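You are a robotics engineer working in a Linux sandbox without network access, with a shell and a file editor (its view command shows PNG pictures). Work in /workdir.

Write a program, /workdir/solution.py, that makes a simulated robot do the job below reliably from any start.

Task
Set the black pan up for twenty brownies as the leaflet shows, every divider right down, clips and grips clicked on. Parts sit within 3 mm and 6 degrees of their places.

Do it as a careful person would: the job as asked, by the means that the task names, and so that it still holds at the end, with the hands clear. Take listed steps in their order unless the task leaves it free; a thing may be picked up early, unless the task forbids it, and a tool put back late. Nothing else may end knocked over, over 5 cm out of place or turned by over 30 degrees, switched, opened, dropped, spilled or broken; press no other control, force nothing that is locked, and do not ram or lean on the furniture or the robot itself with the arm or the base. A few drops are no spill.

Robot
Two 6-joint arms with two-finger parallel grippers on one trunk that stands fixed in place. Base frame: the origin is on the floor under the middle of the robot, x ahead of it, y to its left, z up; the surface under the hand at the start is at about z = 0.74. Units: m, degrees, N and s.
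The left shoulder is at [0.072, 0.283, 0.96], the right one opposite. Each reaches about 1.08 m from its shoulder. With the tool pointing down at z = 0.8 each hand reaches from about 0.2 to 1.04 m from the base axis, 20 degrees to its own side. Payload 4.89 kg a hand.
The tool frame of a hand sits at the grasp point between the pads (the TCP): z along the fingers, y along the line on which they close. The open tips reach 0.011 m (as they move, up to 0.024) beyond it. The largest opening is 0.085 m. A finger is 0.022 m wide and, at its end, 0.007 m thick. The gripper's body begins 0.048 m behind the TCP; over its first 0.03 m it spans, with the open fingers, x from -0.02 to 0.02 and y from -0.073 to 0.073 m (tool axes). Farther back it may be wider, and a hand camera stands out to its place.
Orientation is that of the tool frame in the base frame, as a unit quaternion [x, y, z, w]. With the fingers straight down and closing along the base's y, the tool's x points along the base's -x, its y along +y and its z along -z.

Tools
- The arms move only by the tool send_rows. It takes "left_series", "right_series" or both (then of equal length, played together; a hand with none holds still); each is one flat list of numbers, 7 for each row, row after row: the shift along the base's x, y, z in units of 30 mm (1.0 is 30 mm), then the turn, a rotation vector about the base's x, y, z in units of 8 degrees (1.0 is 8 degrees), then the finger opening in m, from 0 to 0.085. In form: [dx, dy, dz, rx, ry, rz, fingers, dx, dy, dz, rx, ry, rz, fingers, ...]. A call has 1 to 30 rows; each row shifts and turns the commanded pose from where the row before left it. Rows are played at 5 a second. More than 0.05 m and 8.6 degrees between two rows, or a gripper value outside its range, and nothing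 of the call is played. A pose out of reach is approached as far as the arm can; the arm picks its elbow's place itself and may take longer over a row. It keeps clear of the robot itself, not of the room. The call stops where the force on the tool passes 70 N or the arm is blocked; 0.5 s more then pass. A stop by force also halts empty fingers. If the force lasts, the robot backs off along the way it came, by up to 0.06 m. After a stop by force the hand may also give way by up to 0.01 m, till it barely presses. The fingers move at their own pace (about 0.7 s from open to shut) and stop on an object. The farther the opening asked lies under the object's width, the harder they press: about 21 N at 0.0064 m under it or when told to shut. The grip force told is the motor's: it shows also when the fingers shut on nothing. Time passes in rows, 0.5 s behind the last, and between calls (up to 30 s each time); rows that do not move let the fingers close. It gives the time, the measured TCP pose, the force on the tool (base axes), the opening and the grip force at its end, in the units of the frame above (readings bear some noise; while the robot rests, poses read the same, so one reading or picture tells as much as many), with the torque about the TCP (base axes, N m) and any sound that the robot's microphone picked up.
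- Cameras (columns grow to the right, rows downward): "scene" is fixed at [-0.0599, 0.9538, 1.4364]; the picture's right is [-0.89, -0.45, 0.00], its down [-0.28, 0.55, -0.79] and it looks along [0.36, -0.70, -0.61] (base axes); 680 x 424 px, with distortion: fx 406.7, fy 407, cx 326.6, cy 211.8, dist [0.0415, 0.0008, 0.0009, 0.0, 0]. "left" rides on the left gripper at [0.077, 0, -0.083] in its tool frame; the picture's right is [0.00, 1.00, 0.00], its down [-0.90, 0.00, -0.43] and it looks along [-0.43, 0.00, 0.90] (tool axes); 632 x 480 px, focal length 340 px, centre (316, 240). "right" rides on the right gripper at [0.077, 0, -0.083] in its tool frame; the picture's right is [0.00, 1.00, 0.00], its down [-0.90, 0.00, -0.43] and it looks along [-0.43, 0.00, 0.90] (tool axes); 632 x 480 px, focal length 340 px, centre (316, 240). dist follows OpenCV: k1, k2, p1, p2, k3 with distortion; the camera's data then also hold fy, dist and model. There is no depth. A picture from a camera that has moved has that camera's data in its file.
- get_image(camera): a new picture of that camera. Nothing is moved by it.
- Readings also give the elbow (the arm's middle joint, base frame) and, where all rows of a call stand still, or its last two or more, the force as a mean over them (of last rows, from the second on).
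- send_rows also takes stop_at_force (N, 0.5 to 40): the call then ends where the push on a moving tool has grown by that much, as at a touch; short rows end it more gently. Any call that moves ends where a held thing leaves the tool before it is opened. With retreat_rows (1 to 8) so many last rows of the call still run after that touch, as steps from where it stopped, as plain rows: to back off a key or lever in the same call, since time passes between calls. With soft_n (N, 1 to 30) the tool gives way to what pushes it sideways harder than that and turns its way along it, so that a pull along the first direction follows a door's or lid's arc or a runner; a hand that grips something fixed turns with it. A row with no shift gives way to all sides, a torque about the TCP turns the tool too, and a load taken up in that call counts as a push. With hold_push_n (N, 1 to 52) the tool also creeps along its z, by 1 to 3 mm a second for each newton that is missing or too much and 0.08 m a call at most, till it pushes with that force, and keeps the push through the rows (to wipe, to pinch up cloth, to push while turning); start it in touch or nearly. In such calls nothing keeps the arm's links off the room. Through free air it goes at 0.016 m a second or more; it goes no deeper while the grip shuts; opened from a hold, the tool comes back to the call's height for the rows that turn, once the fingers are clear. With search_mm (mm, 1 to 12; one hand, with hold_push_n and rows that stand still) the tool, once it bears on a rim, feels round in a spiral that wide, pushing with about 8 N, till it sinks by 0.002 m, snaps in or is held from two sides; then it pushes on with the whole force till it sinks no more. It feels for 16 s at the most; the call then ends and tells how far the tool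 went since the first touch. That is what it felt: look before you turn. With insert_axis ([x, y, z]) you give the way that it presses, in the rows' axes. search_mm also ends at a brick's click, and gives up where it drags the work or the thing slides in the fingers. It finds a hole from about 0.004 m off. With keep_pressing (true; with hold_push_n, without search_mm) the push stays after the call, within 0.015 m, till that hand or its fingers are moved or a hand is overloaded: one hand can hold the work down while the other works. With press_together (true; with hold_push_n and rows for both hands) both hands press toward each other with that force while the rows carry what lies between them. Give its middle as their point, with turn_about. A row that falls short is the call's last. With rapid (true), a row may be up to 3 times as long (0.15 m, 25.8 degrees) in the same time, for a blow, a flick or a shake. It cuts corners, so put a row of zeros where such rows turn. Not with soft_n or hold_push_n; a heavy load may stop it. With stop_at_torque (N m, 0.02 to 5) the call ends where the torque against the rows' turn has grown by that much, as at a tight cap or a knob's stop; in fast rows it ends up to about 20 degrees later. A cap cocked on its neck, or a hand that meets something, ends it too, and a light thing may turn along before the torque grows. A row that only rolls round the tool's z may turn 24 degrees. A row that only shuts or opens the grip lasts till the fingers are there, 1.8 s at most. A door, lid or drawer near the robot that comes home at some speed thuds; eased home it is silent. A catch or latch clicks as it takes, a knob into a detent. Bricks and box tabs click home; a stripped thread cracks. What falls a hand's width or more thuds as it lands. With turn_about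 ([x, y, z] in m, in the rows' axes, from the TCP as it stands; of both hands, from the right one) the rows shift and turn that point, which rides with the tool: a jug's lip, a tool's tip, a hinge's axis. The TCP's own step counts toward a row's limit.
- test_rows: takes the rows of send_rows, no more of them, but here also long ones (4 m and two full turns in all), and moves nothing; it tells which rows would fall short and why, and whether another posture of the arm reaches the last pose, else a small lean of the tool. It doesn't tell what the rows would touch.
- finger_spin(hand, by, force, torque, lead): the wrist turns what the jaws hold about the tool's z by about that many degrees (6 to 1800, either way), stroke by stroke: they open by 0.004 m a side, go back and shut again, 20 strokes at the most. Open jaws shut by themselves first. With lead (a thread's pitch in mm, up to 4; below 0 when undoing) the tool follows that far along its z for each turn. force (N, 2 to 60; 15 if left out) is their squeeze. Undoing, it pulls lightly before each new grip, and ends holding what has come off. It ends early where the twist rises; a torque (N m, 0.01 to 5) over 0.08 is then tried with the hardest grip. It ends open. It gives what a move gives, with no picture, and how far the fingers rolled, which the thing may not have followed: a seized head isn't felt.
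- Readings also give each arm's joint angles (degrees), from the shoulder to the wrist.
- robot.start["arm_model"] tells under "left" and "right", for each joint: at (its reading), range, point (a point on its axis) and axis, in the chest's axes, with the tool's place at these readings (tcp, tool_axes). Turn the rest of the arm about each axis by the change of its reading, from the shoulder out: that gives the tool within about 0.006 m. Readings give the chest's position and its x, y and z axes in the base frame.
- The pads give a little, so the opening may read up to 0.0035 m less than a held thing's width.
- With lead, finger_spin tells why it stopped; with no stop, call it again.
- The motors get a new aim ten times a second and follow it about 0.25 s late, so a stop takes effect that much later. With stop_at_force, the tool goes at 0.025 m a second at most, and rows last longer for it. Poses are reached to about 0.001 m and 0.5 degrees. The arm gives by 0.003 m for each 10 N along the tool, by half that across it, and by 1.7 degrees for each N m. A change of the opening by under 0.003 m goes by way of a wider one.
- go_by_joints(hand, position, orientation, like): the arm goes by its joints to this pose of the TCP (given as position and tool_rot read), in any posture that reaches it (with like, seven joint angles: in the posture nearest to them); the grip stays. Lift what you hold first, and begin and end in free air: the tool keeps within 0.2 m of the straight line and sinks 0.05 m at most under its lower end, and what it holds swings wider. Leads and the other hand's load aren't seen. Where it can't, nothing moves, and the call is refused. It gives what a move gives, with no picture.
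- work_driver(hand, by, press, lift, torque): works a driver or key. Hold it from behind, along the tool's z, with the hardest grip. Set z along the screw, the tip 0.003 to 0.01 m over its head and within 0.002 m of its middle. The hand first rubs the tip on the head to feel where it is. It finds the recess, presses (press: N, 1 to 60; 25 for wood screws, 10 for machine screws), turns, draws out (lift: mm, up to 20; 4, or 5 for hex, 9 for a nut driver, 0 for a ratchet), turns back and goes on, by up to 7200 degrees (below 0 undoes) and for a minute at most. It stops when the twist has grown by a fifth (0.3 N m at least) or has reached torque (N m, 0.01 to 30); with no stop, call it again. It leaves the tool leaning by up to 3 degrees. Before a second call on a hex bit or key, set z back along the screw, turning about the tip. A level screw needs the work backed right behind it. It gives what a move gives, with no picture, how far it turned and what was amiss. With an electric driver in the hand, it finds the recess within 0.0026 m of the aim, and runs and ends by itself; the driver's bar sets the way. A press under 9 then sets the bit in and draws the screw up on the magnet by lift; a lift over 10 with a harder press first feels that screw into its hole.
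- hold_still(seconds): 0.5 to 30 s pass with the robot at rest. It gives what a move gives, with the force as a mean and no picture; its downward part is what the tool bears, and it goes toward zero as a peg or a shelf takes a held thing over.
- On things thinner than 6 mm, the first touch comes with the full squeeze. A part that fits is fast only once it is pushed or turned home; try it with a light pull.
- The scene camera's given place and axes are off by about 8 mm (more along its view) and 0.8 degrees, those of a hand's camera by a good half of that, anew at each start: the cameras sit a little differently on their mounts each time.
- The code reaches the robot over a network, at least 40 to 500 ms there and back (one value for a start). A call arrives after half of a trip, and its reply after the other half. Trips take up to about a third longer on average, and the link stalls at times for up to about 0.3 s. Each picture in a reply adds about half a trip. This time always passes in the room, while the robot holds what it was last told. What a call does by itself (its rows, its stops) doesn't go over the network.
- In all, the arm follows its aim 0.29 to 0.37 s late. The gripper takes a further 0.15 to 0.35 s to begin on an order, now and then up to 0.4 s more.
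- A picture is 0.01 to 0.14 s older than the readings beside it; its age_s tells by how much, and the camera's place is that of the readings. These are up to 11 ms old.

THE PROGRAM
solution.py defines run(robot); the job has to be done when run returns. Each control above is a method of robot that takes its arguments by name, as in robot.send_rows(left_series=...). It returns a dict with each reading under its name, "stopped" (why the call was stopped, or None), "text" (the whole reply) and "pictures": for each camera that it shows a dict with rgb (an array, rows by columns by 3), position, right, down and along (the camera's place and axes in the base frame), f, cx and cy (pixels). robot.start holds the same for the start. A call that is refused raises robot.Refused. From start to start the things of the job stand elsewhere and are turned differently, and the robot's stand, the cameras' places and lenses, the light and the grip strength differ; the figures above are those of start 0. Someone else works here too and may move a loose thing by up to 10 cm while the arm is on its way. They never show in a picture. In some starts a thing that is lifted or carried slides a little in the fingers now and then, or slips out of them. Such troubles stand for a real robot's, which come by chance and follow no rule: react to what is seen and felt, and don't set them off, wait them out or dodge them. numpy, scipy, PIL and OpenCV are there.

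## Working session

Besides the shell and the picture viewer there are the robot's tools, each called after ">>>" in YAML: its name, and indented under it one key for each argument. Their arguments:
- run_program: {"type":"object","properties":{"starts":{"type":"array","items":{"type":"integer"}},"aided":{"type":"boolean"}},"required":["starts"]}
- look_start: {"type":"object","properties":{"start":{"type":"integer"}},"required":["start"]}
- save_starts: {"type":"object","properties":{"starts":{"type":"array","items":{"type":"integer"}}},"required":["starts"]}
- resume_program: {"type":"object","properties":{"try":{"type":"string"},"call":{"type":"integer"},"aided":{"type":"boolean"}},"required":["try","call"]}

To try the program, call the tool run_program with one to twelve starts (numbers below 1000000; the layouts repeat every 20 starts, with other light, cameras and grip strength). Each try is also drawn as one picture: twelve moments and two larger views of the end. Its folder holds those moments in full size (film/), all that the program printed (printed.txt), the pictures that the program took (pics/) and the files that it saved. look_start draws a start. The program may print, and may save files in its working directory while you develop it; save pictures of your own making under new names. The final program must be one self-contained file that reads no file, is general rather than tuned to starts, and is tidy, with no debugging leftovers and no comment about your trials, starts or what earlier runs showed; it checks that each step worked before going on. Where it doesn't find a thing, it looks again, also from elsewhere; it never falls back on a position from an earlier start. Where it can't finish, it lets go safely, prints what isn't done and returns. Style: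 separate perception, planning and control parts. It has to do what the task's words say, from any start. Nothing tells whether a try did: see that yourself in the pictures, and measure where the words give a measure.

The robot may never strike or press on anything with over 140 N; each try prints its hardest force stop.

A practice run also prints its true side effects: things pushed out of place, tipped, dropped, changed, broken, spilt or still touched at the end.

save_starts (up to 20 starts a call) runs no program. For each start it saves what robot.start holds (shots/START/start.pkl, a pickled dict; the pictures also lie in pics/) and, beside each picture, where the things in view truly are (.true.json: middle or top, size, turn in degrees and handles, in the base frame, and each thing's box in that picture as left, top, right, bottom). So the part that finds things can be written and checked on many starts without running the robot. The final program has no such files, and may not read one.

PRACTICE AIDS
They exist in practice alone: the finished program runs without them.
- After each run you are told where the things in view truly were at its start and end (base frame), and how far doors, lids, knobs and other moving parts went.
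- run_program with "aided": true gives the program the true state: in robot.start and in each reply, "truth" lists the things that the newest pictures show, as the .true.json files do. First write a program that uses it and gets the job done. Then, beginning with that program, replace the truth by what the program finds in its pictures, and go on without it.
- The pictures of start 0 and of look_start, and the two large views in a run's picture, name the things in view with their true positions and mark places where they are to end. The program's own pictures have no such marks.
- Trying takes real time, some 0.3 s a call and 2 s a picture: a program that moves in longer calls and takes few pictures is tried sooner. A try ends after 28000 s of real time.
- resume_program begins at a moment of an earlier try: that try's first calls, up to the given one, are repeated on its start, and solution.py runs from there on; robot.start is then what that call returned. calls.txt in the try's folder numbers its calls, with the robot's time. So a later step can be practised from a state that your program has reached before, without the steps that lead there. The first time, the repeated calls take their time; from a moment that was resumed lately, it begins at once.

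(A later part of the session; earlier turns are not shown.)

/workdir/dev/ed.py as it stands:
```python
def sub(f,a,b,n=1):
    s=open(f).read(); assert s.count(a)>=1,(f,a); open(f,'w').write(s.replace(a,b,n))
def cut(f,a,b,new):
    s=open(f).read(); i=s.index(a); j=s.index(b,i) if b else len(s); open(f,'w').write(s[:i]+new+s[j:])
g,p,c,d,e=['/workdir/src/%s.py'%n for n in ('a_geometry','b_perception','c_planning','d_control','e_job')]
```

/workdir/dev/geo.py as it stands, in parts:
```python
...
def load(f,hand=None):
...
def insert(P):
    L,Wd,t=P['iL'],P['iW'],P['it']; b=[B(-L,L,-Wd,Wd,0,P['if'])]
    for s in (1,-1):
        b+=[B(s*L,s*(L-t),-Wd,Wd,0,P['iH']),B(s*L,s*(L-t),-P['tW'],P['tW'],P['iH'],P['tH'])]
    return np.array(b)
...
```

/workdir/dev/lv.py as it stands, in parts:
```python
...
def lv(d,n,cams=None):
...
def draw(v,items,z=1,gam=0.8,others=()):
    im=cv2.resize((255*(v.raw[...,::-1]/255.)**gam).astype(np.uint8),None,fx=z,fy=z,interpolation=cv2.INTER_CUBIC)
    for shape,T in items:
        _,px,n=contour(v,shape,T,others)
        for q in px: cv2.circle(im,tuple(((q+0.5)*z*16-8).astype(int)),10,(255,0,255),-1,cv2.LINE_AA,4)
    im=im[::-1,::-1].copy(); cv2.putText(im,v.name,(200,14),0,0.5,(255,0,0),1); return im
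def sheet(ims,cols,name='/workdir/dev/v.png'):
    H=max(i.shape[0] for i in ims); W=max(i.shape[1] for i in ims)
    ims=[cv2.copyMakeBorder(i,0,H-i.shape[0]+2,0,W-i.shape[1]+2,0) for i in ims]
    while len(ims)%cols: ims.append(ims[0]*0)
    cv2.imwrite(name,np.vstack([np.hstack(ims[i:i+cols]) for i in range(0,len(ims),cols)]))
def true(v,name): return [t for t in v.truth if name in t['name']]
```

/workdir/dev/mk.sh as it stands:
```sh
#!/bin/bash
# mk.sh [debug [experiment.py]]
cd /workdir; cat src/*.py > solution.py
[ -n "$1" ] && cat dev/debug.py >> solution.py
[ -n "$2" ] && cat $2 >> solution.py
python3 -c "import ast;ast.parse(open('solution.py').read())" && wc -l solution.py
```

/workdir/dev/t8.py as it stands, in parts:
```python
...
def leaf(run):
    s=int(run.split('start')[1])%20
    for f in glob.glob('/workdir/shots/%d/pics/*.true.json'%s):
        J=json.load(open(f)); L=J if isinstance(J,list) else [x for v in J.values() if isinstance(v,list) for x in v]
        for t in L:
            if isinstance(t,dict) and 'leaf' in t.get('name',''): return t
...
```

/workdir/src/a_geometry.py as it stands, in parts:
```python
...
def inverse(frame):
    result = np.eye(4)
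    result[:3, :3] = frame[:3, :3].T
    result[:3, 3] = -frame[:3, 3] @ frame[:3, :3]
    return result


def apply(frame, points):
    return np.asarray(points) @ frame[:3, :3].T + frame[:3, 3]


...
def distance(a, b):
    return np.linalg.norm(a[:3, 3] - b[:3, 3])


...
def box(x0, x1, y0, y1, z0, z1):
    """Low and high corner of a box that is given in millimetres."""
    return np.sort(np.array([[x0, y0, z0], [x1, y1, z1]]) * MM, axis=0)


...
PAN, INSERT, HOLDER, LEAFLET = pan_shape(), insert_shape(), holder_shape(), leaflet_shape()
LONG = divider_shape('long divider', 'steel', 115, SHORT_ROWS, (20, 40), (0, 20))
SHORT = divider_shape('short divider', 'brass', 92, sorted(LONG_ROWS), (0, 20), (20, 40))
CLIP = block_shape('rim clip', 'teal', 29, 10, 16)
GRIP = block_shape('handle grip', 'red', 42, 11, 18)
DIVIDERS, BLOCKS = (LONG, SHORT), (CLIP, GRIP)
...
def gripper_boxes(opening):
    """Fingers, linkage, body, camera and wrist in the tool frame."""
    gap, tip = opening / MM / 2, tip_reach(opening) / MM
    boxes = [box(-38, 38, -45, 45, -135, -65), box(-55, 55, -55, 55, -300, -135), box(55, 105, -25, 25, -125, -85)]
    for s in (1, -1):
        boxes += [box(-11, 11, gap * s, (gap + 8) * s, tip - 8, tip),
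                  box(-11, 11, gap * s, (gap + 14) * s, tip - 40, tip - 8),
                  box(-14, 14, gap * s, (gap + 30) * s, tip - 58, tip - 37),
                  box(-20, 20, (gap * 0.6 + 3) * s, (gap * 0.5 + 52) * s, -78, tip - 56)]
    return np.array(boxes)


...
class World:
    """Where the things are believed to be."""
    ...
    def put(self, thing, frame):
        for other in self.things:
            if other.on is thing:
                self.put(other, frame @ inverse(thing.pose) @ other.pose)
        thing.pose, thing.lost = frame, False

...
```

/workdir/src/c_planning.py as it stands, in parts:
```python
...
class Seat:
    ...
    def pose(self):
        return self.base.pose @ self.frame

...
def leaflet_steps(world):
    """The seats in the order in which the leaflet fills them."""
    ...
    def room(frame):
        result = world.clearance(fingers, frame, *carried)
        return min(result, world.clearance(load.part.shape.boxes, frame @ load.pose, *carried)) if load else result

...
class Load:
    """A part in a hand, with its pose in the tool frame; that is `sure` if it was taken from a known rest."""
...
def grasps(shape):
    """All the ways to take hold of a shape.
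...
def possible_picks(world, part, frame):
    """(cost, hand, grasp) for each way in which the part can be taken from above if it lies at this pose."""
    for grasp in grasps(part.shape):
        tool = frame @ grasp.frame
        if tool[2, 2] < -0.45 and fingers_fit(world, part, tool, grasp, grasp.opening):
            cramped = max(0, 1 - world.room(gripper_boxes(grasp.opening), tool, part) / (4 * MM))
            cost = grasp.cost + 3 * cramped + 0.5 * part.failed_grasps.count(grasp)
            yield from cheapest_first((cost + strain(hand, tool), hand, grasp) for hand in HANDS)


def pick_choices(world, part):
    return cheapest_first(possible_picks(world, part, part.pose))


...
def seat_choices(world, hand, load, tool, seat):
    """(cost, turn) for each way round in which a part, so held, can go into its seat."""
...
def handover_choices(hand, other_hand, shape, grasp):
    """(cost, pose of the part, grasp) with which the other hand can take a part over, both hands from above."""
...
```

```bash
cd /workdir && cat > dev/t22.py <<'E'
exec(open('/workdir/dev/lv.py').read())
w=lv('037_start50',153).world; th=w.things[10]
for c,h,g in pick_choices(w,th)[:24]:
    print('%.2f'%c,h,g.fit_for_work,g.frame[:3,3]*1000,'%.0f'%(g.opening*1000),'%.0f'%np.degrees(np.arcsin(g.frame[0,2])),'r %.1f'%(w.room(gripper_boxes(g.opening),th.pose@g.frame,th)*1000),'shut %.1f'%(w.room(gripper_boxes(g.width),th.pose@g.frame,th)*1000))
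E
python3 dev/t22.py
```

```text
4.37 left True [-0.   0.  26.7] 27 0 r 0.9 shut 2.8
4.58 left True [-17.73   0.    28.74] 38 15 r 2.0 shut 3.6
4.61 left True [ 0.  -0.  26.7] 27 -0 r 0.9 shut 2.8
4.61 left True [-17.73   0.    28.74] 38 15 r 2.0 shut 3.6
4.90 left True [-23.53   0.    28.74] 38 15 r 3.2 shut 4.8
4.92 left True [-23.53   0.    28.74] 38 15 r 3.2 shut 4.8
4.96 left True [-11.6   0.   26.7] 27 0 r 3.3 shut 2.8
5.16 left True [-11.6  -0.   26.7] 27 -0 r 3.3 shut 2.8
5.18 left True [-6.13  0.   28.74] 27 15 r 0.6 shut 1.2
5.24 left True [-6.13  0.   28.74] 27 15 r 0.6 shut 1.2
5.32 left True [-29.25   0.    29.02] 38 30 r 3.9 shut 6.8
5.34 left True [-23.45   0.    29.02] 38 30 r 2.2 shut 5.2
5.46 left True [-29.25   0.    29.02] 38 30 r 3.9 shut 6.8
5.47 left True [-23.45   0.    29.02] 38 30 r 2.2 shut 5.2
5.50 left True [-29.33   0.    28.74] 38 15 r 4.4 shut 6.0
5.50 left True [-29.33   0.    28.74] 38 15 r 4.4 shut 6.0
5.51 left True [-23.2   0.   26.7] 38 0 r 3.2 shut 2.8
5.68 left True [-23.2  -0.   26.7] 38 -0 r 3.2 shut 2.8
5.70 left True [-17.4   0.   26.7] 38 0 r 1.3 shut 2.8
5.77 right True [-0.   0.  26.7] 27 0 r 0.9 shut 2.8
5.78 right True [-17.73   0.    28.74] 38 15 r 2.0 shut 3.6
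5.83 left True [-17.73   0.    28.74] 27 15 r 3.0 shut 3.6
5.86 left True [-17.73   0.    28.74] 27 15 r 3.0 shut 3.6
5.89 left True [-17.4  -0.   26.7] 38 -0 r 1.3 shut 2.8
```

View /workdir/runs/037_start50/153.png

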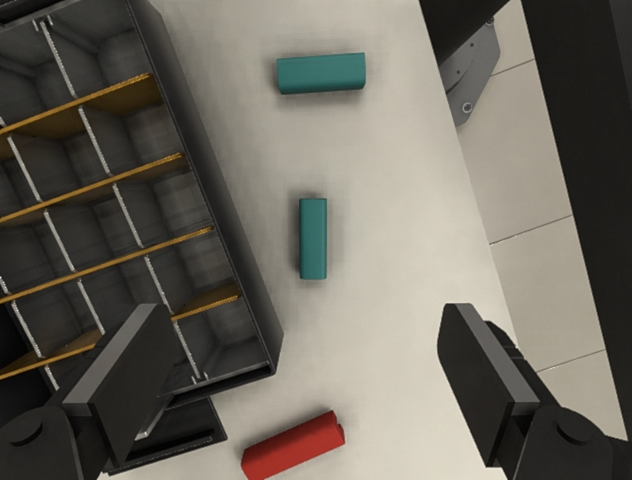

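```bash
cd /workdir && cat > dev/t23.py <<'E'
exec(open('/workdir/dev/lv.py').read())
for s in (LONG,SHORT,CLIP,GRIP):
    G=[g for g in grasps(s) if g.roll and g.cost<5 and g.frame[2,2]!=0][::3]
    print(s.name,len(G),sum(bool(handover_choices('left','right',s,g)) for g in G))
E
python3 dev/t23.py; python3 - <<'E'
exec(open('/workdir/dev/ed.py').read())
sub(g,"box(-14, 14, gap * s, (gap + 30) * s, tip - 58, tip - 37)","box(-15, 15, gap * s, (gap + 32) * s, tip - 58, tip - 38)")
sub(g,"box(-11, 11, gap * s, (gap + 14) * s, tip - 40, tip - 8)","box(-11, 11, gap * s, (gap + 14) * s, tip - 40, tip - 8)")
sub(c,"grasp.cost + 3 * cramped","grasp.cost + 4 * cramped")
E
python3 dev/t23.py; python3 dev/t22.py | head -8; ls shots | tr '\n' ' '; ls shots/0 shots/0/pics; head -c 600 shots/0/pics/000_scene.true.json
```

```text
long divider 50 50
short divider 42 42
rim clip 108 92
handle grip 108 104
long divider 50 50
short divider 42 42
rim clip 108 92
handle grip 108 104
5.35 left True [-29.25   0.    29.02] 38 30 r 3.9 shut 6.8
5.49 left True [-29.25   0.    29.02] 38 30 r 3.9 shut 6.8
5.50 left True [-29.33   0.    28.74] 38 15 r 4.4 shut 6.0
5.50 left True [-29.33   0.    28.74] 38 15 r 4.4 shut 6.0
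5.71 left True [-23.53   0.    28.74] 38 15 r 2.6 shut 4.8
5.73 left True [-23.53   0.    28.74] 38 15 r 2.6 shut 4.8
5.78 left True [-23.45   0.    29.02] 38 30 r 2.2 shut 5.2
5.91 left True [-23.45   0.    29.02] 38 30 r 2.2 shut 5.2
0 1 10 11 12 13 14 15 16 17 18 19 2 3 4 5 6 7 8 9 shots/0:
pics
start.pkl

shots/0/pics:
000_left.json
000_left.png
000_left.true.json
000_right.json
000_right.png
000_right.true.json
000_scene.json
000_scene.png
000_scene.true.json
{"time_s": 0.0, "things": [{"name": "square-cornered baking pan", "centre": [0.481, 0.126, 0.768], "size": [0.327, 0.195, 0.057], "yaw": -94.0, "tilt": 0, "foot_top_z": [0.74, 0.797], "box": [233, 150, 338, 225]}, {"name": "lifting insert", "centre": [0.419, 0.584, 0.78], "size": [0.238, 0.186, 0.08], "yaw": 31.0, "tilt": 0, "foot_top_z": [0.74, 0.82], "box": [121, 264, 261, 356]}, {"name": "long divider", "centre": [0.437, -0.198, 0.768], "size": [0.23, 0.002, 0.04], "yaw": -77.0, "tilt": 0, "foot_top_z": [0.748, 0.788], "box": [340, 121, 354, 162]}, {"name": "long divider", "centre": [0.469,
```

```bash
cd /workdir && cat > dev/t24.py <<'E'
exec(open('/workdir/dev/lv.py').read())
import json
for s in range(20):
    T={}
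    for f in glob.glob('/workdir/shots/%d/pics/*.true.json'%s):
        for t in json.load(open(f))['things']: T[(t['name'],tuple(t['centre']))]=t
    w=World(); used=set()
    for th in w.things:
        key={'pan':'baking pan'}.get(th.shape.name,th.shape.name)
        for k,t in T.items():
            if key in k[0] and k not in used and th.shape is not LEAFLET:
                used.add(k); w.put(th,pose(*t['centre'][:2],t['foot_top_z'][0],t['yaw']+(90 if t['size'][0]<t['size'][1] and th.shape in BLOCKS else 0))); break
    seats=leaflet_steps(w); out=[]
    if w.insert.pose is None: w.put(w.insert,seats[0].pose)
    for seat in seats:
        free=[t for t in w.things if t.shape is seat.shape and t.on is None and t.pose is not None]
        if not free: out.append('-'); continue
        th=min(free,key=lambda t:distance(t.pose,seat.pose))
        for c,h,g in [x for x in pick_choices(w,th) if x[2].fit_for_work][:30]:
            if seat_choices(w,h,Load(th,g,inverse(g.frame)),th.pose@g.frame,seat): break
        else: out.append('NONE'); continue
        r=w.room(gripper_boxes(g.opening),th.pose@g.frame,th)*1000
        if c>2 or r<4: out.append('%s c%.1f r%.1f x%.0f'%(th.shape.name,c,r,g.frame[0,3]*1000))
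        w.put(th,seat.pose); th.on=seat.base
    print(s,out)
E
python3 dev/t24.py
```

```text
0 []
1 []
2 ['handle grip c3.4 r50.0 x29']
3 ['rim clip c2.0 r8.6 x-12']
4 []
5 ['-']
6 []
7 []
8 []
9 ['handle grip c2.6 r35.6 x23']
10 ['rim clip c5.5 r4.2 x29']
11 []
12 ['rim clip c0.7 r3.5 x-0']
13 []
14 []
15 []
16 []
17 ['rim clip c4.2 r9.2 x-23']
18 []
19 []
```

```bash
cd /workdir; awk 'length>120{print FILENAME": "FNR": "length}' src/*.py; dev/mk.sh d dev/x_drop.py
```

```text
1877 solution.py
```

>>> run_program:
  starts: [50,53,57,43]
  aided: true

```text
start 50: the program ran to its end; ended at 1380 s after 704 calls; force stops 0; side effects: none; picture: runs/038_start50/film.png
truly, at the start (base frame, m): square-cornered baking pan middle [0.497, 0.207, 0.768], turned -91.0 degrees; lifting insert middle [0.484, 0.579, 0.78], turned -170.0 degrees; long divider middle [0.615, -0.152, 0.768], turned -83.0 degrees; long divider middle [0.648, -0.149, 0.768], turned -83.0 degrees; long divider middle [0.681, -0.145, 0.768], turned -83.0 degrees; short divider middle [0.484, -0.168, 0.768], turned -83.0 degrees; short divider middle [0.517, -0.164, 0.768], turned -83.0 degrees; short divider middle [0.55, -0.16, 0.768], turned -83.0 degrees; short divider middle [0.583, -0.156, 0.768], turned -83.0 degrees; rim clip middle [0.354, 0.266, 0.748], turned -110.0 degrees; handle grip middle [0.43, 0.423, 0.749], turned 96.0 degrees; rim clip middle [0.309, 0.162, 0.748], turned -17.0 degrees; handle grip middle [0.369, -0.059, 0.749], turned 143.0 degrees; leaflet middle [0.737, 0.237, 0.873], turned -87.0 degrees; strip holder middle [0.583, -0.156, 0.751], turned -83.0 degrees
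truly, at the end (base frame, m): square-cornered baking pan middle [0.497, 0.207, 0.768], turned -91.0 degrees; lifting insert middle [0.497, 0.207, 0.787], turned 89.0 degrees; long divider middle [0.543, 0.206, 0.77], turned -91.0 degrees; long divider middle [0.498, 0.207, 0.77], turned -91.0 degrees; long divider middle [0.452, 0.208, 0.77], turned -91.0 degrees; short divider middle [0.497, 0.138, 0.77], turned 179.0 degrees; short divider middle [0.498, 0.23, 0.77], turned 179.0 degrees; short divider middle [0.499, 0.276, 0.77], turned 179.0 degrees; short divider middle [0.497, 0.184, 0.77], turned 179.0 degrees; rim clip middle [0.401, 0.209, 0.799], turned -91.0 degrees; handle grip middle [0.5, 0.359, 0.797], turned 89.0 degrees; rim clip middle [0.593, 0.205, 0.799], turned -91.0 degrees; handle grip middle [0.493, 0.054, 0.797], turned 89.0 degrees
Setback: injected drop
Setback: injected drop
Setback: injected drop
Setback: the short divider is not where it was
Setback: the short divider slipped out of the fingers
Setback: injected drop
Setback: injected drop
The pan is set up.

start 53: the program ran to its end; ended at 1343 s after 870 calls; force stops 0; side effects: none; picture: runs/038_start53/film.png
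truly, at the start (base frame, m): square-cornered baking pan middle [0.516, 0.05, 0.768], turned -91.0 degrees; lifting insert middle [0.458, 0.436, 0.78], turned -17.0 degrees; long divider middle [0.566, -0.251, 0.768], turned -93.0 degrees; long divider middle [0.599, -0.253, 0.768], turned -93.0 degrees; long divider middle [0.632, -0.255, 0.768], turned -93.0 degrees; short divider middle [0.434, -0.243, 0.768], turned -93.0 degrees; short divider middle [0.467, -0.245, 0.768], turned -93.0 degrees; short divider middle [0.5, -0.247, 0.768], turned -93.0 degrees; short divider middle [0.533, -0.249, 0.768], turned -93.0 degrees; rim clip middle [0.342, 0.073, 0.748], turned 40.0 degrees; handle grip middle [0.342, 0.167, 0.749], turned -19.0 degrees; rim clip middle [0.323, -0.036, 0.748], turned -35.0 degrees; handle grip middle [0.306, -0.183, 0.749], turned 145.0 degrees; strip holder middle [0.533, -0.249, 0.751], turned -93.0 degrees; leaflet middle [0.784, 0.136, 0.873], turned -92.0 degrees
truly, at the end (base frame, m): square-cornered baking pan middle [0.515, 0.05, 0.768], turned -91.0 degrees; lifting insert middle [0.515, 0.049, 0.787], turned -91.0 degrees; long divider middle [0.469, 0.05, 0.77], turned -91.0 degrees; long divider middle [0.515, 0.05, 0.77], turned 89.0 degrees; long divider middle [0.561, 0.049, 0.77], turned -91.0 degrees; short divider middle [0.516, 0.119, 0.77], turned 179.0 degrees; short divider middle [0.515, 0.027, 0.77], turned 179.0 degrees; short divider middle [0.514, -0.019, 0.77], turned 179.0 degrees; short divider middle [0.515, 0.073, 0.77], turned 179.0 degrees; rim clip middle [0.419, 0.051, 0.799], turned 89.0 degrees; handle grip middle [0.518, 0.202, 0.797], turned 89.0 degrees; rim clip middle [0.611, 0.048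, 0.799], turned -91.0 degrees; handle grip middle [0.513, -0.103, 0.797], turned 89.0 degrees
Setback: injected drop
Setback: injected drop
Setback: injected drop
Setback: the short divider slipped out of the fingers
Setback: the short divider slipped out of the fingers
Setback: the short divider does not go in
Setback: injected drop
Setback: the rim clip has to be taken afresh
Setback: injected drop
The pan is set up.

start 57: the program ran to its end; ended at 1322 s after 689 calls; force stops 0; side effects: none; picture: runs/038_start57/film.png
truly, at the start (base frame, m): square-cornered baking pan middle [0.574, 0.08, 0.768], turned -92.0 degrees; lifting insert middle [0.545, 0.437, 0.78], turned -117.0 degrees; long divider middle [0.59, -0.271, 0.768], turned -119.0 degrees; long divider middle [0.619, -0.287, 0.768], turned -119.0 degrees; long divider middle [0.648, -0.303, 0.768], turned -119.0 degrees; short divider middle [0.474, -0.208, 0.768], turned -119.0 degrees; short divider middle [0.503, -0.224, 0.768], turned -119.0 degrees; short divider middle [0.532, -0.24, 0.768], turned -119.0 degrees; short divider middle [0.561, -0.256, 0.768], turned -119.0 degrees; rim clip middle [0.438, 0.192, 0.748], turned -82.0 degrees; handle grip middle [0.331, 0.33, 0.749], turned 25.0 degrees; rim clip middle [0.401, 0.037, 0.748], turned 55.0 degrees; handle grip middle [0.383, -0.04, 0.749], turned -70.0 degrees; leaflet middle [0.839, 0.137, 0.873], turned -94.0 degrees; strip holder middle [0.561, -0.256, 0.751], turned -119.0 degrees
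truly, at the end (base frame, m): square-cornered baking pan middle [0.573, 0.079, 0.768], turned -92.0 degrees; lifting insert middle [0.574, 0.081, 0.787], turned -92.0 degrees; long divider middle [0.528, 0.082, 0.77], turned -92.0 degrees; long divider middle [0.574, 0.081, 0.77], turned -92.0 degrees; long divider middle [0.62, 0.079, 0.77], turned -92.0 degrees; short divider middle [0.572, 0.012, 0.77], turned 178.0 degrees; short divider middle [0.573, 0.058, 0.77], turned 178.0 degrees; short divider middle [0.576, 0.104, 0.77], turned 178.0 degrees; short divider middle [0.577, 0.149, 0.77], turned 179.0 degrees; rim clip middle [0.669, 0.076, 0.799], turned 88.0 degrees; handle grip middle [0.578, 0.232, 0.797], turned 88.0 degrees; rim clip middle [0.477, 0.082, 0.799], turned 88.0 degrees; handle grip middle [0.568, -0.073, 0.797], turned -92.0 degrees
Setback: injected drop
Setback: injected drop
Setback: injected drop
Setback: injected drop
Setback: the rim clip is not where it was
Setback: the rim clip has to be taken afresh
Setback: injected drop
The pan is set up.

start 43: the program ran to its end; ended at 826 s after 424 calls; force stops 0; side effects: none; picture: runs/038_start43/film.png
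truly, at the start (base frame, m): square-cornered baking pan middle [0.543, 0.161, 0.768], turned -89.0 degrees; lifting insert middle [0.505, 0.515, 0.78], turned 34.0 degrees; long divider middle [0.426, -0.18, 0.768], turned -71.0 degrees; long divider middle [0.457, -0.169, 0.768], turned -71.0 degrees; long divider middle [0.488, -0.159, 0.768], turned -71.0 degrees; short divider middle [0.301, -0.222, 0.768], turned -71.0 degrees; short divider middle [0.332, -0.211, 0.768], turned -71.0 degrees; short divider middle [0.363, -0.201, 0.768], turned -71.0 degrees; short divider middle [0.395, -0.19, 0.768], turned -71.0 degrees; rim clip middle [0.399, 0.113, 0.748], turned 57.0 degrees; handle grip middle [0.318, 0.319, 0.749], turned 88.0 degrees; rim clip middle [0.28, 0.165, 0.748], turned -81.0 degrees; handle grip middle [0.354, -0.008, 0.749], turned -79.0 degrees; strip holder middle [0.395, -0.19, 0.751], turned -71.0 degrees; leaflet middle [0.803, 0.126, 0.873], turned -90.0 degrees
truly, at the end (base frame, m): square-cornered baking pan middle [0.616, 0.004, 0.768], turned -65.0 degrees; lifting insert middle [0.524, 0.528, 0.78], turned 106.0 degrees; long divider middle [0.426, -0.18, 0.768], turned -71.0 degrees; long divider middle [0.457, -0.169, 0.768], turned -71.0 degrees; long divider middle [0.488, -0.159, 0.768], turned -71.0 degrees; short divider middle [0.301, -0.222, 0.768], turned -71.0 degrees; short divider middle [0.332, -0.211, 0.768], turned -71.0 degrees; short divider middle [0.363, -0.201, 0.768], turned -71.0 degrees; short divider middle [0.395, -0.19, 0.768], turned -71.0 degrees; rim clip middle [0.399, 0.113, 0.748], turned 57.0 degrees; handle grip middle [0.318, 0.319, 0.749], turned 88.0 degrees; rim clip middle [0.28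, 0.165, 0.748], turned -81.0 degrees; handle grip middle [0.354, -0.008, 0.749], turned -79.0 degrees
Setback: injected drop
Setback: the pan is not where it was
Setback: the pan is nowhere to be seen
Setback: the pan is nowhere to be seen
Setback: the pan is nowhere to be seen
Setback: the pan is nowhere to be seen
Setback: the pan is nowhere to be seen
Setback: the pan is nowhere to be seen
Setback: the pan is nowhere to be seen
Setback: the pan is nowhere to be seen
Setback: the insert slipped out of the fingers
Setback: the pan is nowhere to be seen
Not done: insert, long divider, long divider, long divider, short divider, short divider, short divider, short divider, rim clip, rim clip, handle grip, handle grip
```

```bash
cd /workdir; n=$(grep -n "== fill insert" runs/038_start43/log.txt | head -1 | cut -d: -f1); tail -n +$n runs/038_start43/log.txt | cut -c1-200 | head -75
```

```text
  77.1 == fill insert [0. 0. 7.]
  77.1   choices 44 44 0.1s
  82.8  pick left insert [504.9 514.8 780. ] roll 0 at [117.5   0.   70. ] open 21 att [ -0.   -0.   30.2 -86. ]
  85.6    pic 13 left
  85.6   correct insert True 0.92/266 [-0.3 -0.4 -0.  -0.  -0.  -0.1] err [-0.1 -0.8 -0. ] yaw 0.1 tilt 0.0/0
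  90.2     settle 2.4s [-0.2 -0.2  0.4 -0.1  0.1  0.2]
  92.7     feel 5 False [ 0.5  0.1 -0.6 -0.1  0.1 -0.3] [-0.2, -1.2, -0.3] [-0.02, 0.03, 0.0]
  94.0   held True 0.003 34.3 [-0.5  0.   0.6  0.  -0.1  0. ] [0.1, -0.7, 1.2]
  94.0    pic 14 left
  94.0   confirm insert 0.93/58 err [ 0.3 -0.9 -0.5] yaw 0.3 tilt 0.2/0
  96.0     feel 15 False [-0.   0.4 -0.2 -0.5  0.1 -0.2] [1.2, -0.3, -2.9] [0.18, -0.28, 0.01]
  99.8 DROP insert share 0.19 [506.1 464.  871.4]
  99.8 SETBACK in fill injected drop
  99.8  find insert
 103.2    pic 15 left
 106.2    pic 16 left
 109.8    pic 17 left
 112.0    pic 18 left
 115.3    pic 19 left
 118.4    pic 20 left
 118.4   spot insert True 0.94/1637 0.94/1637 err [-0.5  0.2 -0. ] yaw 0.4 tilt 0.0/0 13s pics [15, 16, 17, 18, 19, 20] index 2 (0.12, True) [507.5 515.2 780. ]
 136.5    pic 21 left
 136.5   correct pan True 1.00/217 [ 0.   0.1 -0.  -0.   0.   0.1] err [-0.1  0.3  2.3] yaw -0.3 tilt 0.0/0
 136.5 == fill insert [0. 0. 7.]
 136.5   choices 44 44 0.1s
 136.5  pick left insert [507.5 515.2 780. ] roll 0 at [117.5   0.   70. ] open 21 att [  0.    0.   30.2 -85.8]
 140.2    pic 22 left
 140.2   correct insert True 0.91/265 [ 0.2 -0.1 -0.  -0.   0.   0.1] err [-0.3  0.2 -0. ] yaw 0.5 tilt 0.0/0
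 144.8     settle 2.4s [-0.  -0.2 -0.1  0.1  0.2  0. ]
 147.3     feel 5 False [-0.3  0.1 -0.1 -0.4  0.1  0. ] [-0.2, 0.4, -0.3] [0.01, -0.02, -0.01]
 148.6   held True 0.0028 34.2 [ 0.3  0.   0.1  0.  -0.1  0. ] [0.8, 0.7, 0.1]
 148.6    pic 23 left
 148.6   confirm insert 0.99/74 err [ 0.   0.3 -0.7] yaw 0.5 tilt 0.5/0
 150.6     feel 15 False [-0.1  0.4 -0.3  0.2  0.  -0. ] [0.4, -0.6, 1.9] [0.0, -0.04, 0.02]
 155.8    pic 24 left
 155.8   lose pan 0.00/36 err [-71.1 158.3   2.3] yaw -25.3 tilt 0.0/0
 155.8 SETBACK in lose the pan is not where it was
 155.8  find pan
 165.6    pic 25 right
 168.9    pic 26 right
 172.0    pic 27 right
 172.0   spot pan False 0.43/703 0.43/703 err [-73.1 157.3   2.3] yaw -24.3 tilt 0.0/0 5s pics [25, 26, 27] index 0 (0.12, False) [542.9 161.3 770.3]
 172.0   spot pan False 1.00/581 1.00/581 err [-73.1 157.3   2.3] yaw -24.3 tilt 0.0/0 3s pics [25, 26, 27] index 0 (0.22, False) [542.9 161.3 770.3]
 187.1    pic 28 left
 193.8    pic 29 right
 193.8   spot pan False 0.29/184 0.29/184 err [-73.1 157.3   2.3] yaw -24.3 tilt 0.0/0 4s pics [28, 29] index 0 (0.55, False) [542.9 161.3 770.3]
 200.9    pic 30 right
 208.0    pic 31 left
 213.2    pic 32 left
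 213.2   spot pan False 0.92/503 0.92/503 err [-73.1 157.3   2.3] yaw -24.3 tilt 0.0/0 11s pics [28, 29, 30, 31, 32] index 0 (0.55, False) [542.9 161.3 770.3]
 213.2 SETBACK in find the pan is nowhere to be seen
 213.2  find pan
 232.2    pic 33 right
 235.5    pic 34 right
 238.8    pic 35 right
 241.9    pic 36 right
 241.9   spot pan False 0.34/878 0.24/964 err [-73.1 157.3   2.3] yaw -24.3 tilt 0.0/0 6s pics [33, 34, 35, 36] index 0 (0.12, False) [542.9 161.3 770.3]
 241.9   spot pan False 0.94/683 0.94/683 err [-73.1 157.3   2.3] yaw -24.3 tilt 0.0/0 4s pics [33, 34, 35, 36] index 0 (0.22, False) [542.9 161.3 770.3]
 260.2    pic 37 left
 266.9    pic 38 right
 266.9   spot pan False 0.89/318 0.25/182 err [-73.1 157.3   2.3] yaw -24.3 tilt 0.0/0 6s pics [37, 38] index 0 (0.55, False) [542.9 161.3 770.3]
 275.1    pic 39 right
 282.2    pic 40 left
 287.5    pic 41 left
 287.5   spot pan False 0.93/497 0.87/501 err [-73.1 157.3   2.3] yaw -24.3 tilt 0.0/0 10s pics [37, 38, 39, 40, 41] index 0 (0.55, False) [542.9 161.3 770.3]
 287.5 SETBACK in find the pan is nowhere to be seen
 287.5  find pan
 306.2    pic 42 right
 309.5    pic 43 right
 312.8    pic 44 right
 315.9    pic 45 right
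 315.9   spot pan False 0.33/1046 0.33/1046 err [-73.1 157.3   2.3] yaw -24.3 tilt 0.0/0 6s pics [42, 43, 44, 45] index 0 (0.12, False) [542.9 161.3 770.3]
 315.9   spot pan False 0.98/766 0.98/766 err [-73.1 157.3   2.3] yaw -24.3 tilt 0.0/0 4s pics [42, 43, 44, 45] index 0 (0.22, False) [542.9 161.3 770.3]
 332.8    pic 46 left
 339.5    pic 47 right
```

View /workdir/runs/038_start43/film.png

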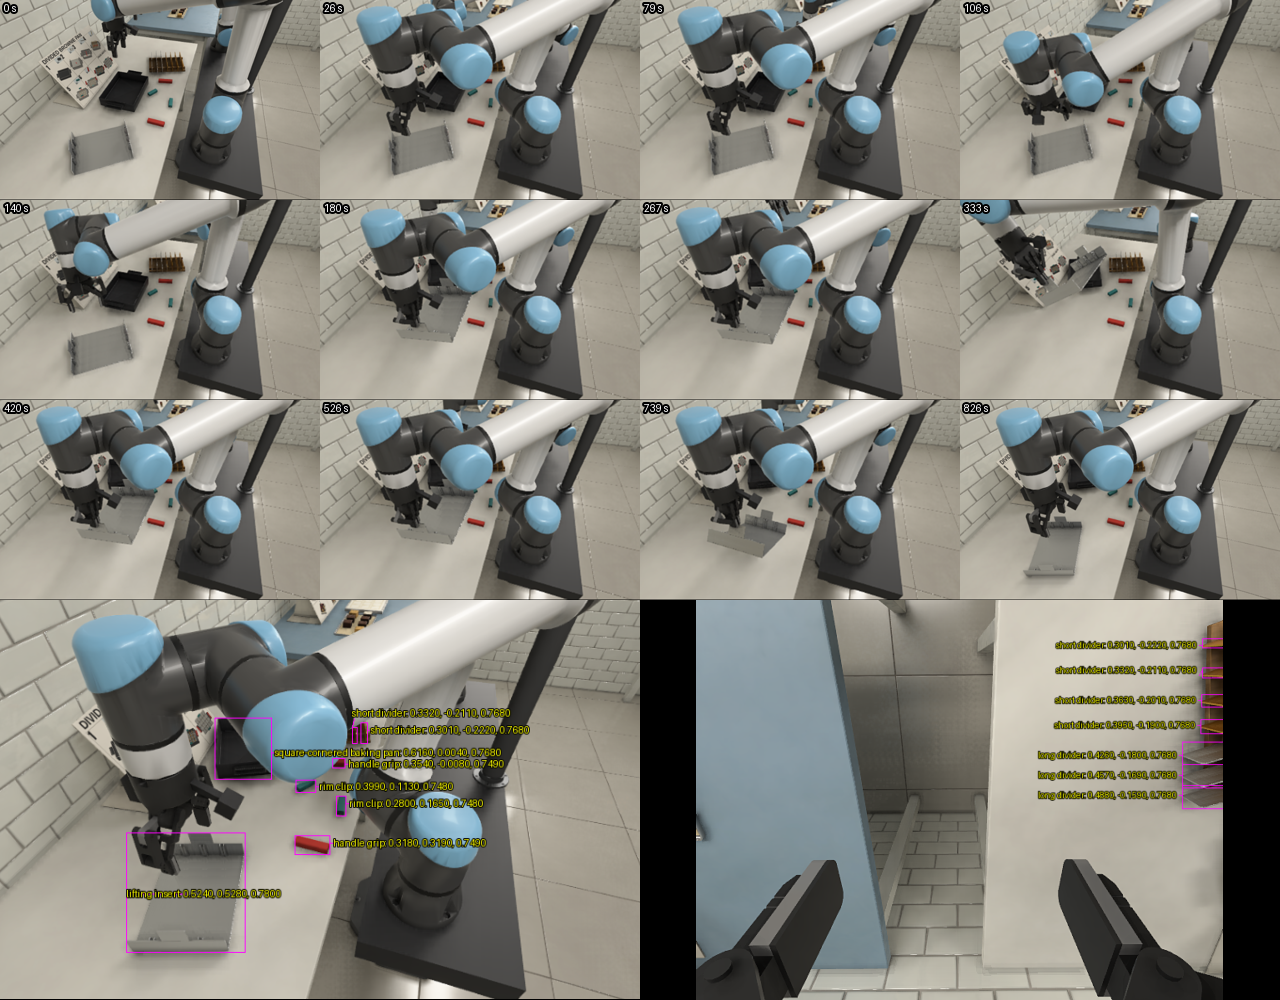

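```bash
cd /workdir && cat > dev/t25.py <<'E'
exec(open('/workdir/dev/lv.py').read())
R='038_start43'
for n in (23,24,25,28,31):
    k=pickle.load(open('/workdir/runs/%s/%03d.pkl'%(R,n),'rb'))
    print(n,k['t'],k['hand'],k['opening'],np.array(k['tcp'])*1000,[(t['centre'],t['tilt'],t['yaw'],t['foot_top_z']) for t in k['truth'] if 'insert' in t['name'] or 'pan' in t['name']], apply(k['world'][2][1],INSERT.middle)*1000)
sheet([draw(lv(R,n),[]) for n in (23,24,25)],3)
E
python3 dev/t25.py; grep -n "^ *1[45][0-9]\.\|t=1[45][0-9]" runs/038_start43/calls.txt | head; sed -n 1,3p runs/038_start43/calls.txt; grep -h -A1 "confirm insert" runs/03*/log.txt | grep "feel 15" | cut -c1-140
```

```text
23 148.6 left 0.0028 [604.8 581.7 810. ] [([0.543, 0.161, 0.768], 0, -89.0, [0.74, 0.797]), ([0.508, 0.515, 0.78], 0, 34.0, [0.74, 0.82])] [508.03 515.34 779.25]
24 155.8 left 0.0175 [537.9 280.3 896.8] [([0.614, 0.003, 0.768], 0, -64.0, [0.74, 0.797]), ([0.459, 0.191, 0.849], 14, 54.0, [0.785, 0.913])] [532.24 162.97 866.56]
25 165.6 right 0.0853 [439.4 159.9 974.7] [([0.616, 0.004, 0.768], 0, -65.0, [0.74, 0.797]), ([0.415, 0.48, 0.992], 11, 93.0, [0.93, 1.053])] [ 427.98  479.11 1017.82]
28 187.1 left 0.0031 [ 503.5  500.1 1111.7] [([0.616, 0.004, 0.768], 0, -65.0, [0.74, 0.797]), ([0.468, 0.384, 1.067], 37, 89.0, [0.974, 1.16])] [ 491.23  382.56 1084.38]
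31 208.0 left 0.0031 [ 455.3  216.1 1110.4] [([0.616, 0.004, 0.768], 0, -65.0, [0.74, 0.797]), ([0.335, 0.23, 1.067], 37, 9.0, [0.975, 1.159])] [ 337.24  207.83 1083.83]
1 0.1 s test_rows
2 3.2 s send_rows
3 3.2 s test_rows
 119.4     feel 15 False [-0.5  0.2 -0.1 -0.7 -0.1  0.1] [0.8, -0.2, -2.5] [0.3, -0.07, 0.01]
 116.4     feel 15 False [ 0.1  0.   0.7  0.5  0.  -0.2] [0.1, 0.4, -1.9] [0.06, -0.25, 0.03]
 200.0     feel 15 False [ 0.8  0.3  0.4 -0.4  0.1 -0.2] [0.6, -0.2, -3.5] [0.36, 0.05, -0.01]
 130.5     feel 15 False [-0.   0.6  0.4 -0.6  0.  -0.1] [0.4, -0.5, -2.0] [0.27, 0.26, 0.02]
 128.6     feel 15 False [ 0.1  0.2  0.6 -0.6  0.   0. ] [-0.2, 0.5, -2.9] [0.1, 0.34, 0.01]
 122.3     feel 15 False [ 0.4  0.3  0.4 -0.8 -0.  -0. ] [0.1, 0.3, -2.6] [-0.01, 0.34, -0.05]
 117.4     feel 15 False [ 0.1 -0.4  0.9  0.7  0.   0. ] [-0.1, -0.1, -3.1] [0.17, -0.28, 0.01]
 115.0     feel 15 False [ 0.1  0.3  0.5 -0.6 -0.1 -0. ] [0.1, -0.5, -3.4] [0.19, -0.3, 0.0]
 112.8     feel 15 False [ 0.  -0.7  0.1  0.6  0.1  0. ] [0.2, -0.3, -3.7] [0.08, -0.34, 0.01]
 124.4     feel 15 False [ 0.5  0.6  0.4 -0.7  0.   0.1] [0.1, 0.4, -2.9] [0.22, 0.24, -0.04]
 293.7     feel 15 False [ 0.  -0.6  0.5 -0.8 -0.1 -0. ] [0.2, 0.4, -4.4] [0.22, 0.23, -0.01]
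 117.2     feel 15 False [ 0.6 -0.4  0.2 -0.7 -0.1 -0. ] [0.3, -0.5, -2.7] [0.05, 0.33, -0.02]
 113.6     feel 15 False [ 0.1  0.3 -0.6 -0.6  0.  -0.1] [-0.2, -0.6, -3.3] [0.32, 0.11, -0.01]
 121.7     feel 15 False [-0.5 -0.   0.4 -0.6  0.1  0.1] [0.2, 0.2, -2.7] [0.31, -0.08, -0.06]
 119.0     feel 15 False [ 0.1 -0.   0.4 -0.6  0.  -0.1] [-0.5, -0.7, -3.1] [-0.03, 0.35, 0.02]
 117.2     feel 15 False [ 0.1 -0.4  0.9  0.6 -0.1 -0.1] [-0.1, -0.1, -3.1] [0.17, -0.27, 0.01]
 115.7     feel 15 False [ 0.4  0.9  0.8  0.6 -0.  -0.2] [0.7, -0.6, -3.3] [0.08, -0.37, 0.0]
 123.2     feel 15 False [-0.6 -0.3 -0.2 -0.7  0.   0.1] [0.0, -0.4, -3.2] [0.23, 0.3, 0.01]
 115.2     feel 15 False [ 0.2 -0.2 -0.2 -0.6  0.  -0. ] [-0.4, 0.1, -2.7] [0.33, -0.02, -0.01]
 121.9     feel 15 False [-0.1  0.4  0.4 -0.6  0.1 -0.1] [-0.5, -0.1, -2.3] [0.27, -0.2, -0.01]
 111.8     feel 15 False [-0.6  0.2  0.3 -0.6  0.1  0. ] [0.6, -0.3, -2.8] [0.32, -0.04, 0.0]
 117.5     feel 15 False [ 0.2  0.7  0.3 -0.6 -0.1  0.1] [0.6, -0.3, -3.1] [0.33, 0.08, -0.02]
 179.2     feel 15 False [ 0.4 -0.   0.2 -0.5 -0.1 -0.1] [0.6, 0.1, -2.5] [0.33, 0.07, 0.01]
 131.8     feel 15 False [ 0.   0.2  0.6 -0.6  0.1 -0. ] [-1.0, -0.6, -3.0] [0.28, -0.2, -0.01]
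 114.2     feel 15 False [-0.4  0.2  0.7 -0.6  0.1 -0.1] [0.0, -0.6, -2.8] [-0.01, 0.39, -0.02]
 116.5     feel 15 False [-0.   0.3  0.  -0.7 -0.   0. ] [1.5, 1.1, -2.5] [0.33, -0.1, -0.01]
 112.3     feel 15 False [-0.2  0.4  0.6 -0.6  0.   0. ] [0.6, 0.2, -3.5] [0.21, -0.32, 0.01]
 126.5     feel 15 False [ 0.3  1.   0.3 -0.7  0.   0.1] [-1.0, 0.4, -3.2] [0.19, 0.31, -0.01]
 116.3     feel 15 False [ 0.3  0.5  0.4 -0.9 -0.   0. ] [0.2, 0.5, -2.8] [0.34, -0.06, 0.01]
 129.8     feel 15 False [ 1.  -0.8  0.8 -0.5 -0.1  0. ] [-0.2, -0.3, -2.4] [0.28, -0.17, 0.04]
 121.1     feel 15 False [-0.5  0.5  0.4 -0.6  0.1  0. ] [-0.3, 0.7, -3.2] [0.0, 0.37, -0.01]
 112.4     feel 15 False [ 0.4  0.1  0.4 -0.6 -0.1  0.1] [0.6, -0.3, -2.3] [0.2, -0.28, 0.01]
 122.8     feel 15 False [-0.1 -0.3 -0.   0.6 -0.  -0. ] [-0.2, -0.2, -3.2] [0.04, -0.34, 0.01]
 188.8     feel 15 False [-0.7  0.6 -0.1 -0.6  0.1  0.2] [0.3, -0.1, -3.0] [-0.02, 0.35, 0.01]
  97.1     feel 15 False [ 0.2 -0.4  0.3 -0.6  0.1  0.1] [0.0, 0.5, -3.4] [0.34, 0.03, -0.01]
 153.5     feel 15 False [-0.  -0.7  0.5 -0.6  0.1 -0. ] [0.0, 0.3, -2.8] [0.33, 0.02, -0.01]
 115.6     feel 15 False [ 0.1  0.6  0.8 -0.6  0.  -0.2] [-0.1, 0.4, -3.4] [0.27, 0.23, 0.0]
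 274.1     feel 15 False [ 0.4 -0.4  0.  -0.7  0.1  0.2] [-0.8, 0.0, -2.8] [0.02, 0.35, -0.01]
  94.8     feel 15 False [ 0.1 -0.1  0.7 -0.6  0.1  0. ] [-0.5, 0.5, -2.8] [0.11, 0.3, -0.03]
 148.3     feel 15 False [-0.5  0.8  0.4 -0.8 -0.  -0.1] [0.3, 0.2, -2.2] [0.09, 0.31, 0.01]
  96.0     feel 15 False [-0.   0.4 -0.2 -0.5  0.1 -0.2] [1.2, -0.3, -2.9] [0.18, -0.28, 0.01]
 150.6     feel 15 False [-0.1  0.4 -0.3  0.2  0.  -0. ] [0.4, -0.6, 1.9] [0.0, -0.04, 0.02]
 126.1     feel 15 False [ 0.2 -0.9  0.2  0.5  0.  -0.2] [0.4, -0.5, -3.7] [0.02, -0.32, -0.01]
 194.0     feel 15 False [-0.2  0.3 -0.3 -0.6 -0.   0.2] [0.1, 0.8, -3.9] [0.02, 0.36, 0.04]
  98.2     feel 15 False [ 0.3 -0.4  0.  -0.6  0.  -0. ] [0.1, 0.7, -3.7] [0.12, 0.31, -0.01]
 155.3     feel 15 False [ 0.1  0.4  0.1 -0.6  0.1  0.1] [-0.1, -0.4, -2.8] [0.1, 0.32, 0.0]
 121.7     feel 15 False [-0.   0.8  0.3 -0.6  0.   0.1] [-0.5, 0.3, -3.1] [0.31, -0.19, 0.01]
 193.2     feel 15 False [ 0.1 -0.4  0.5 -0.6 -0.  -0.1] [-0.2, 0.5, -2.5] [0.35, -0.12, -0.03]
```

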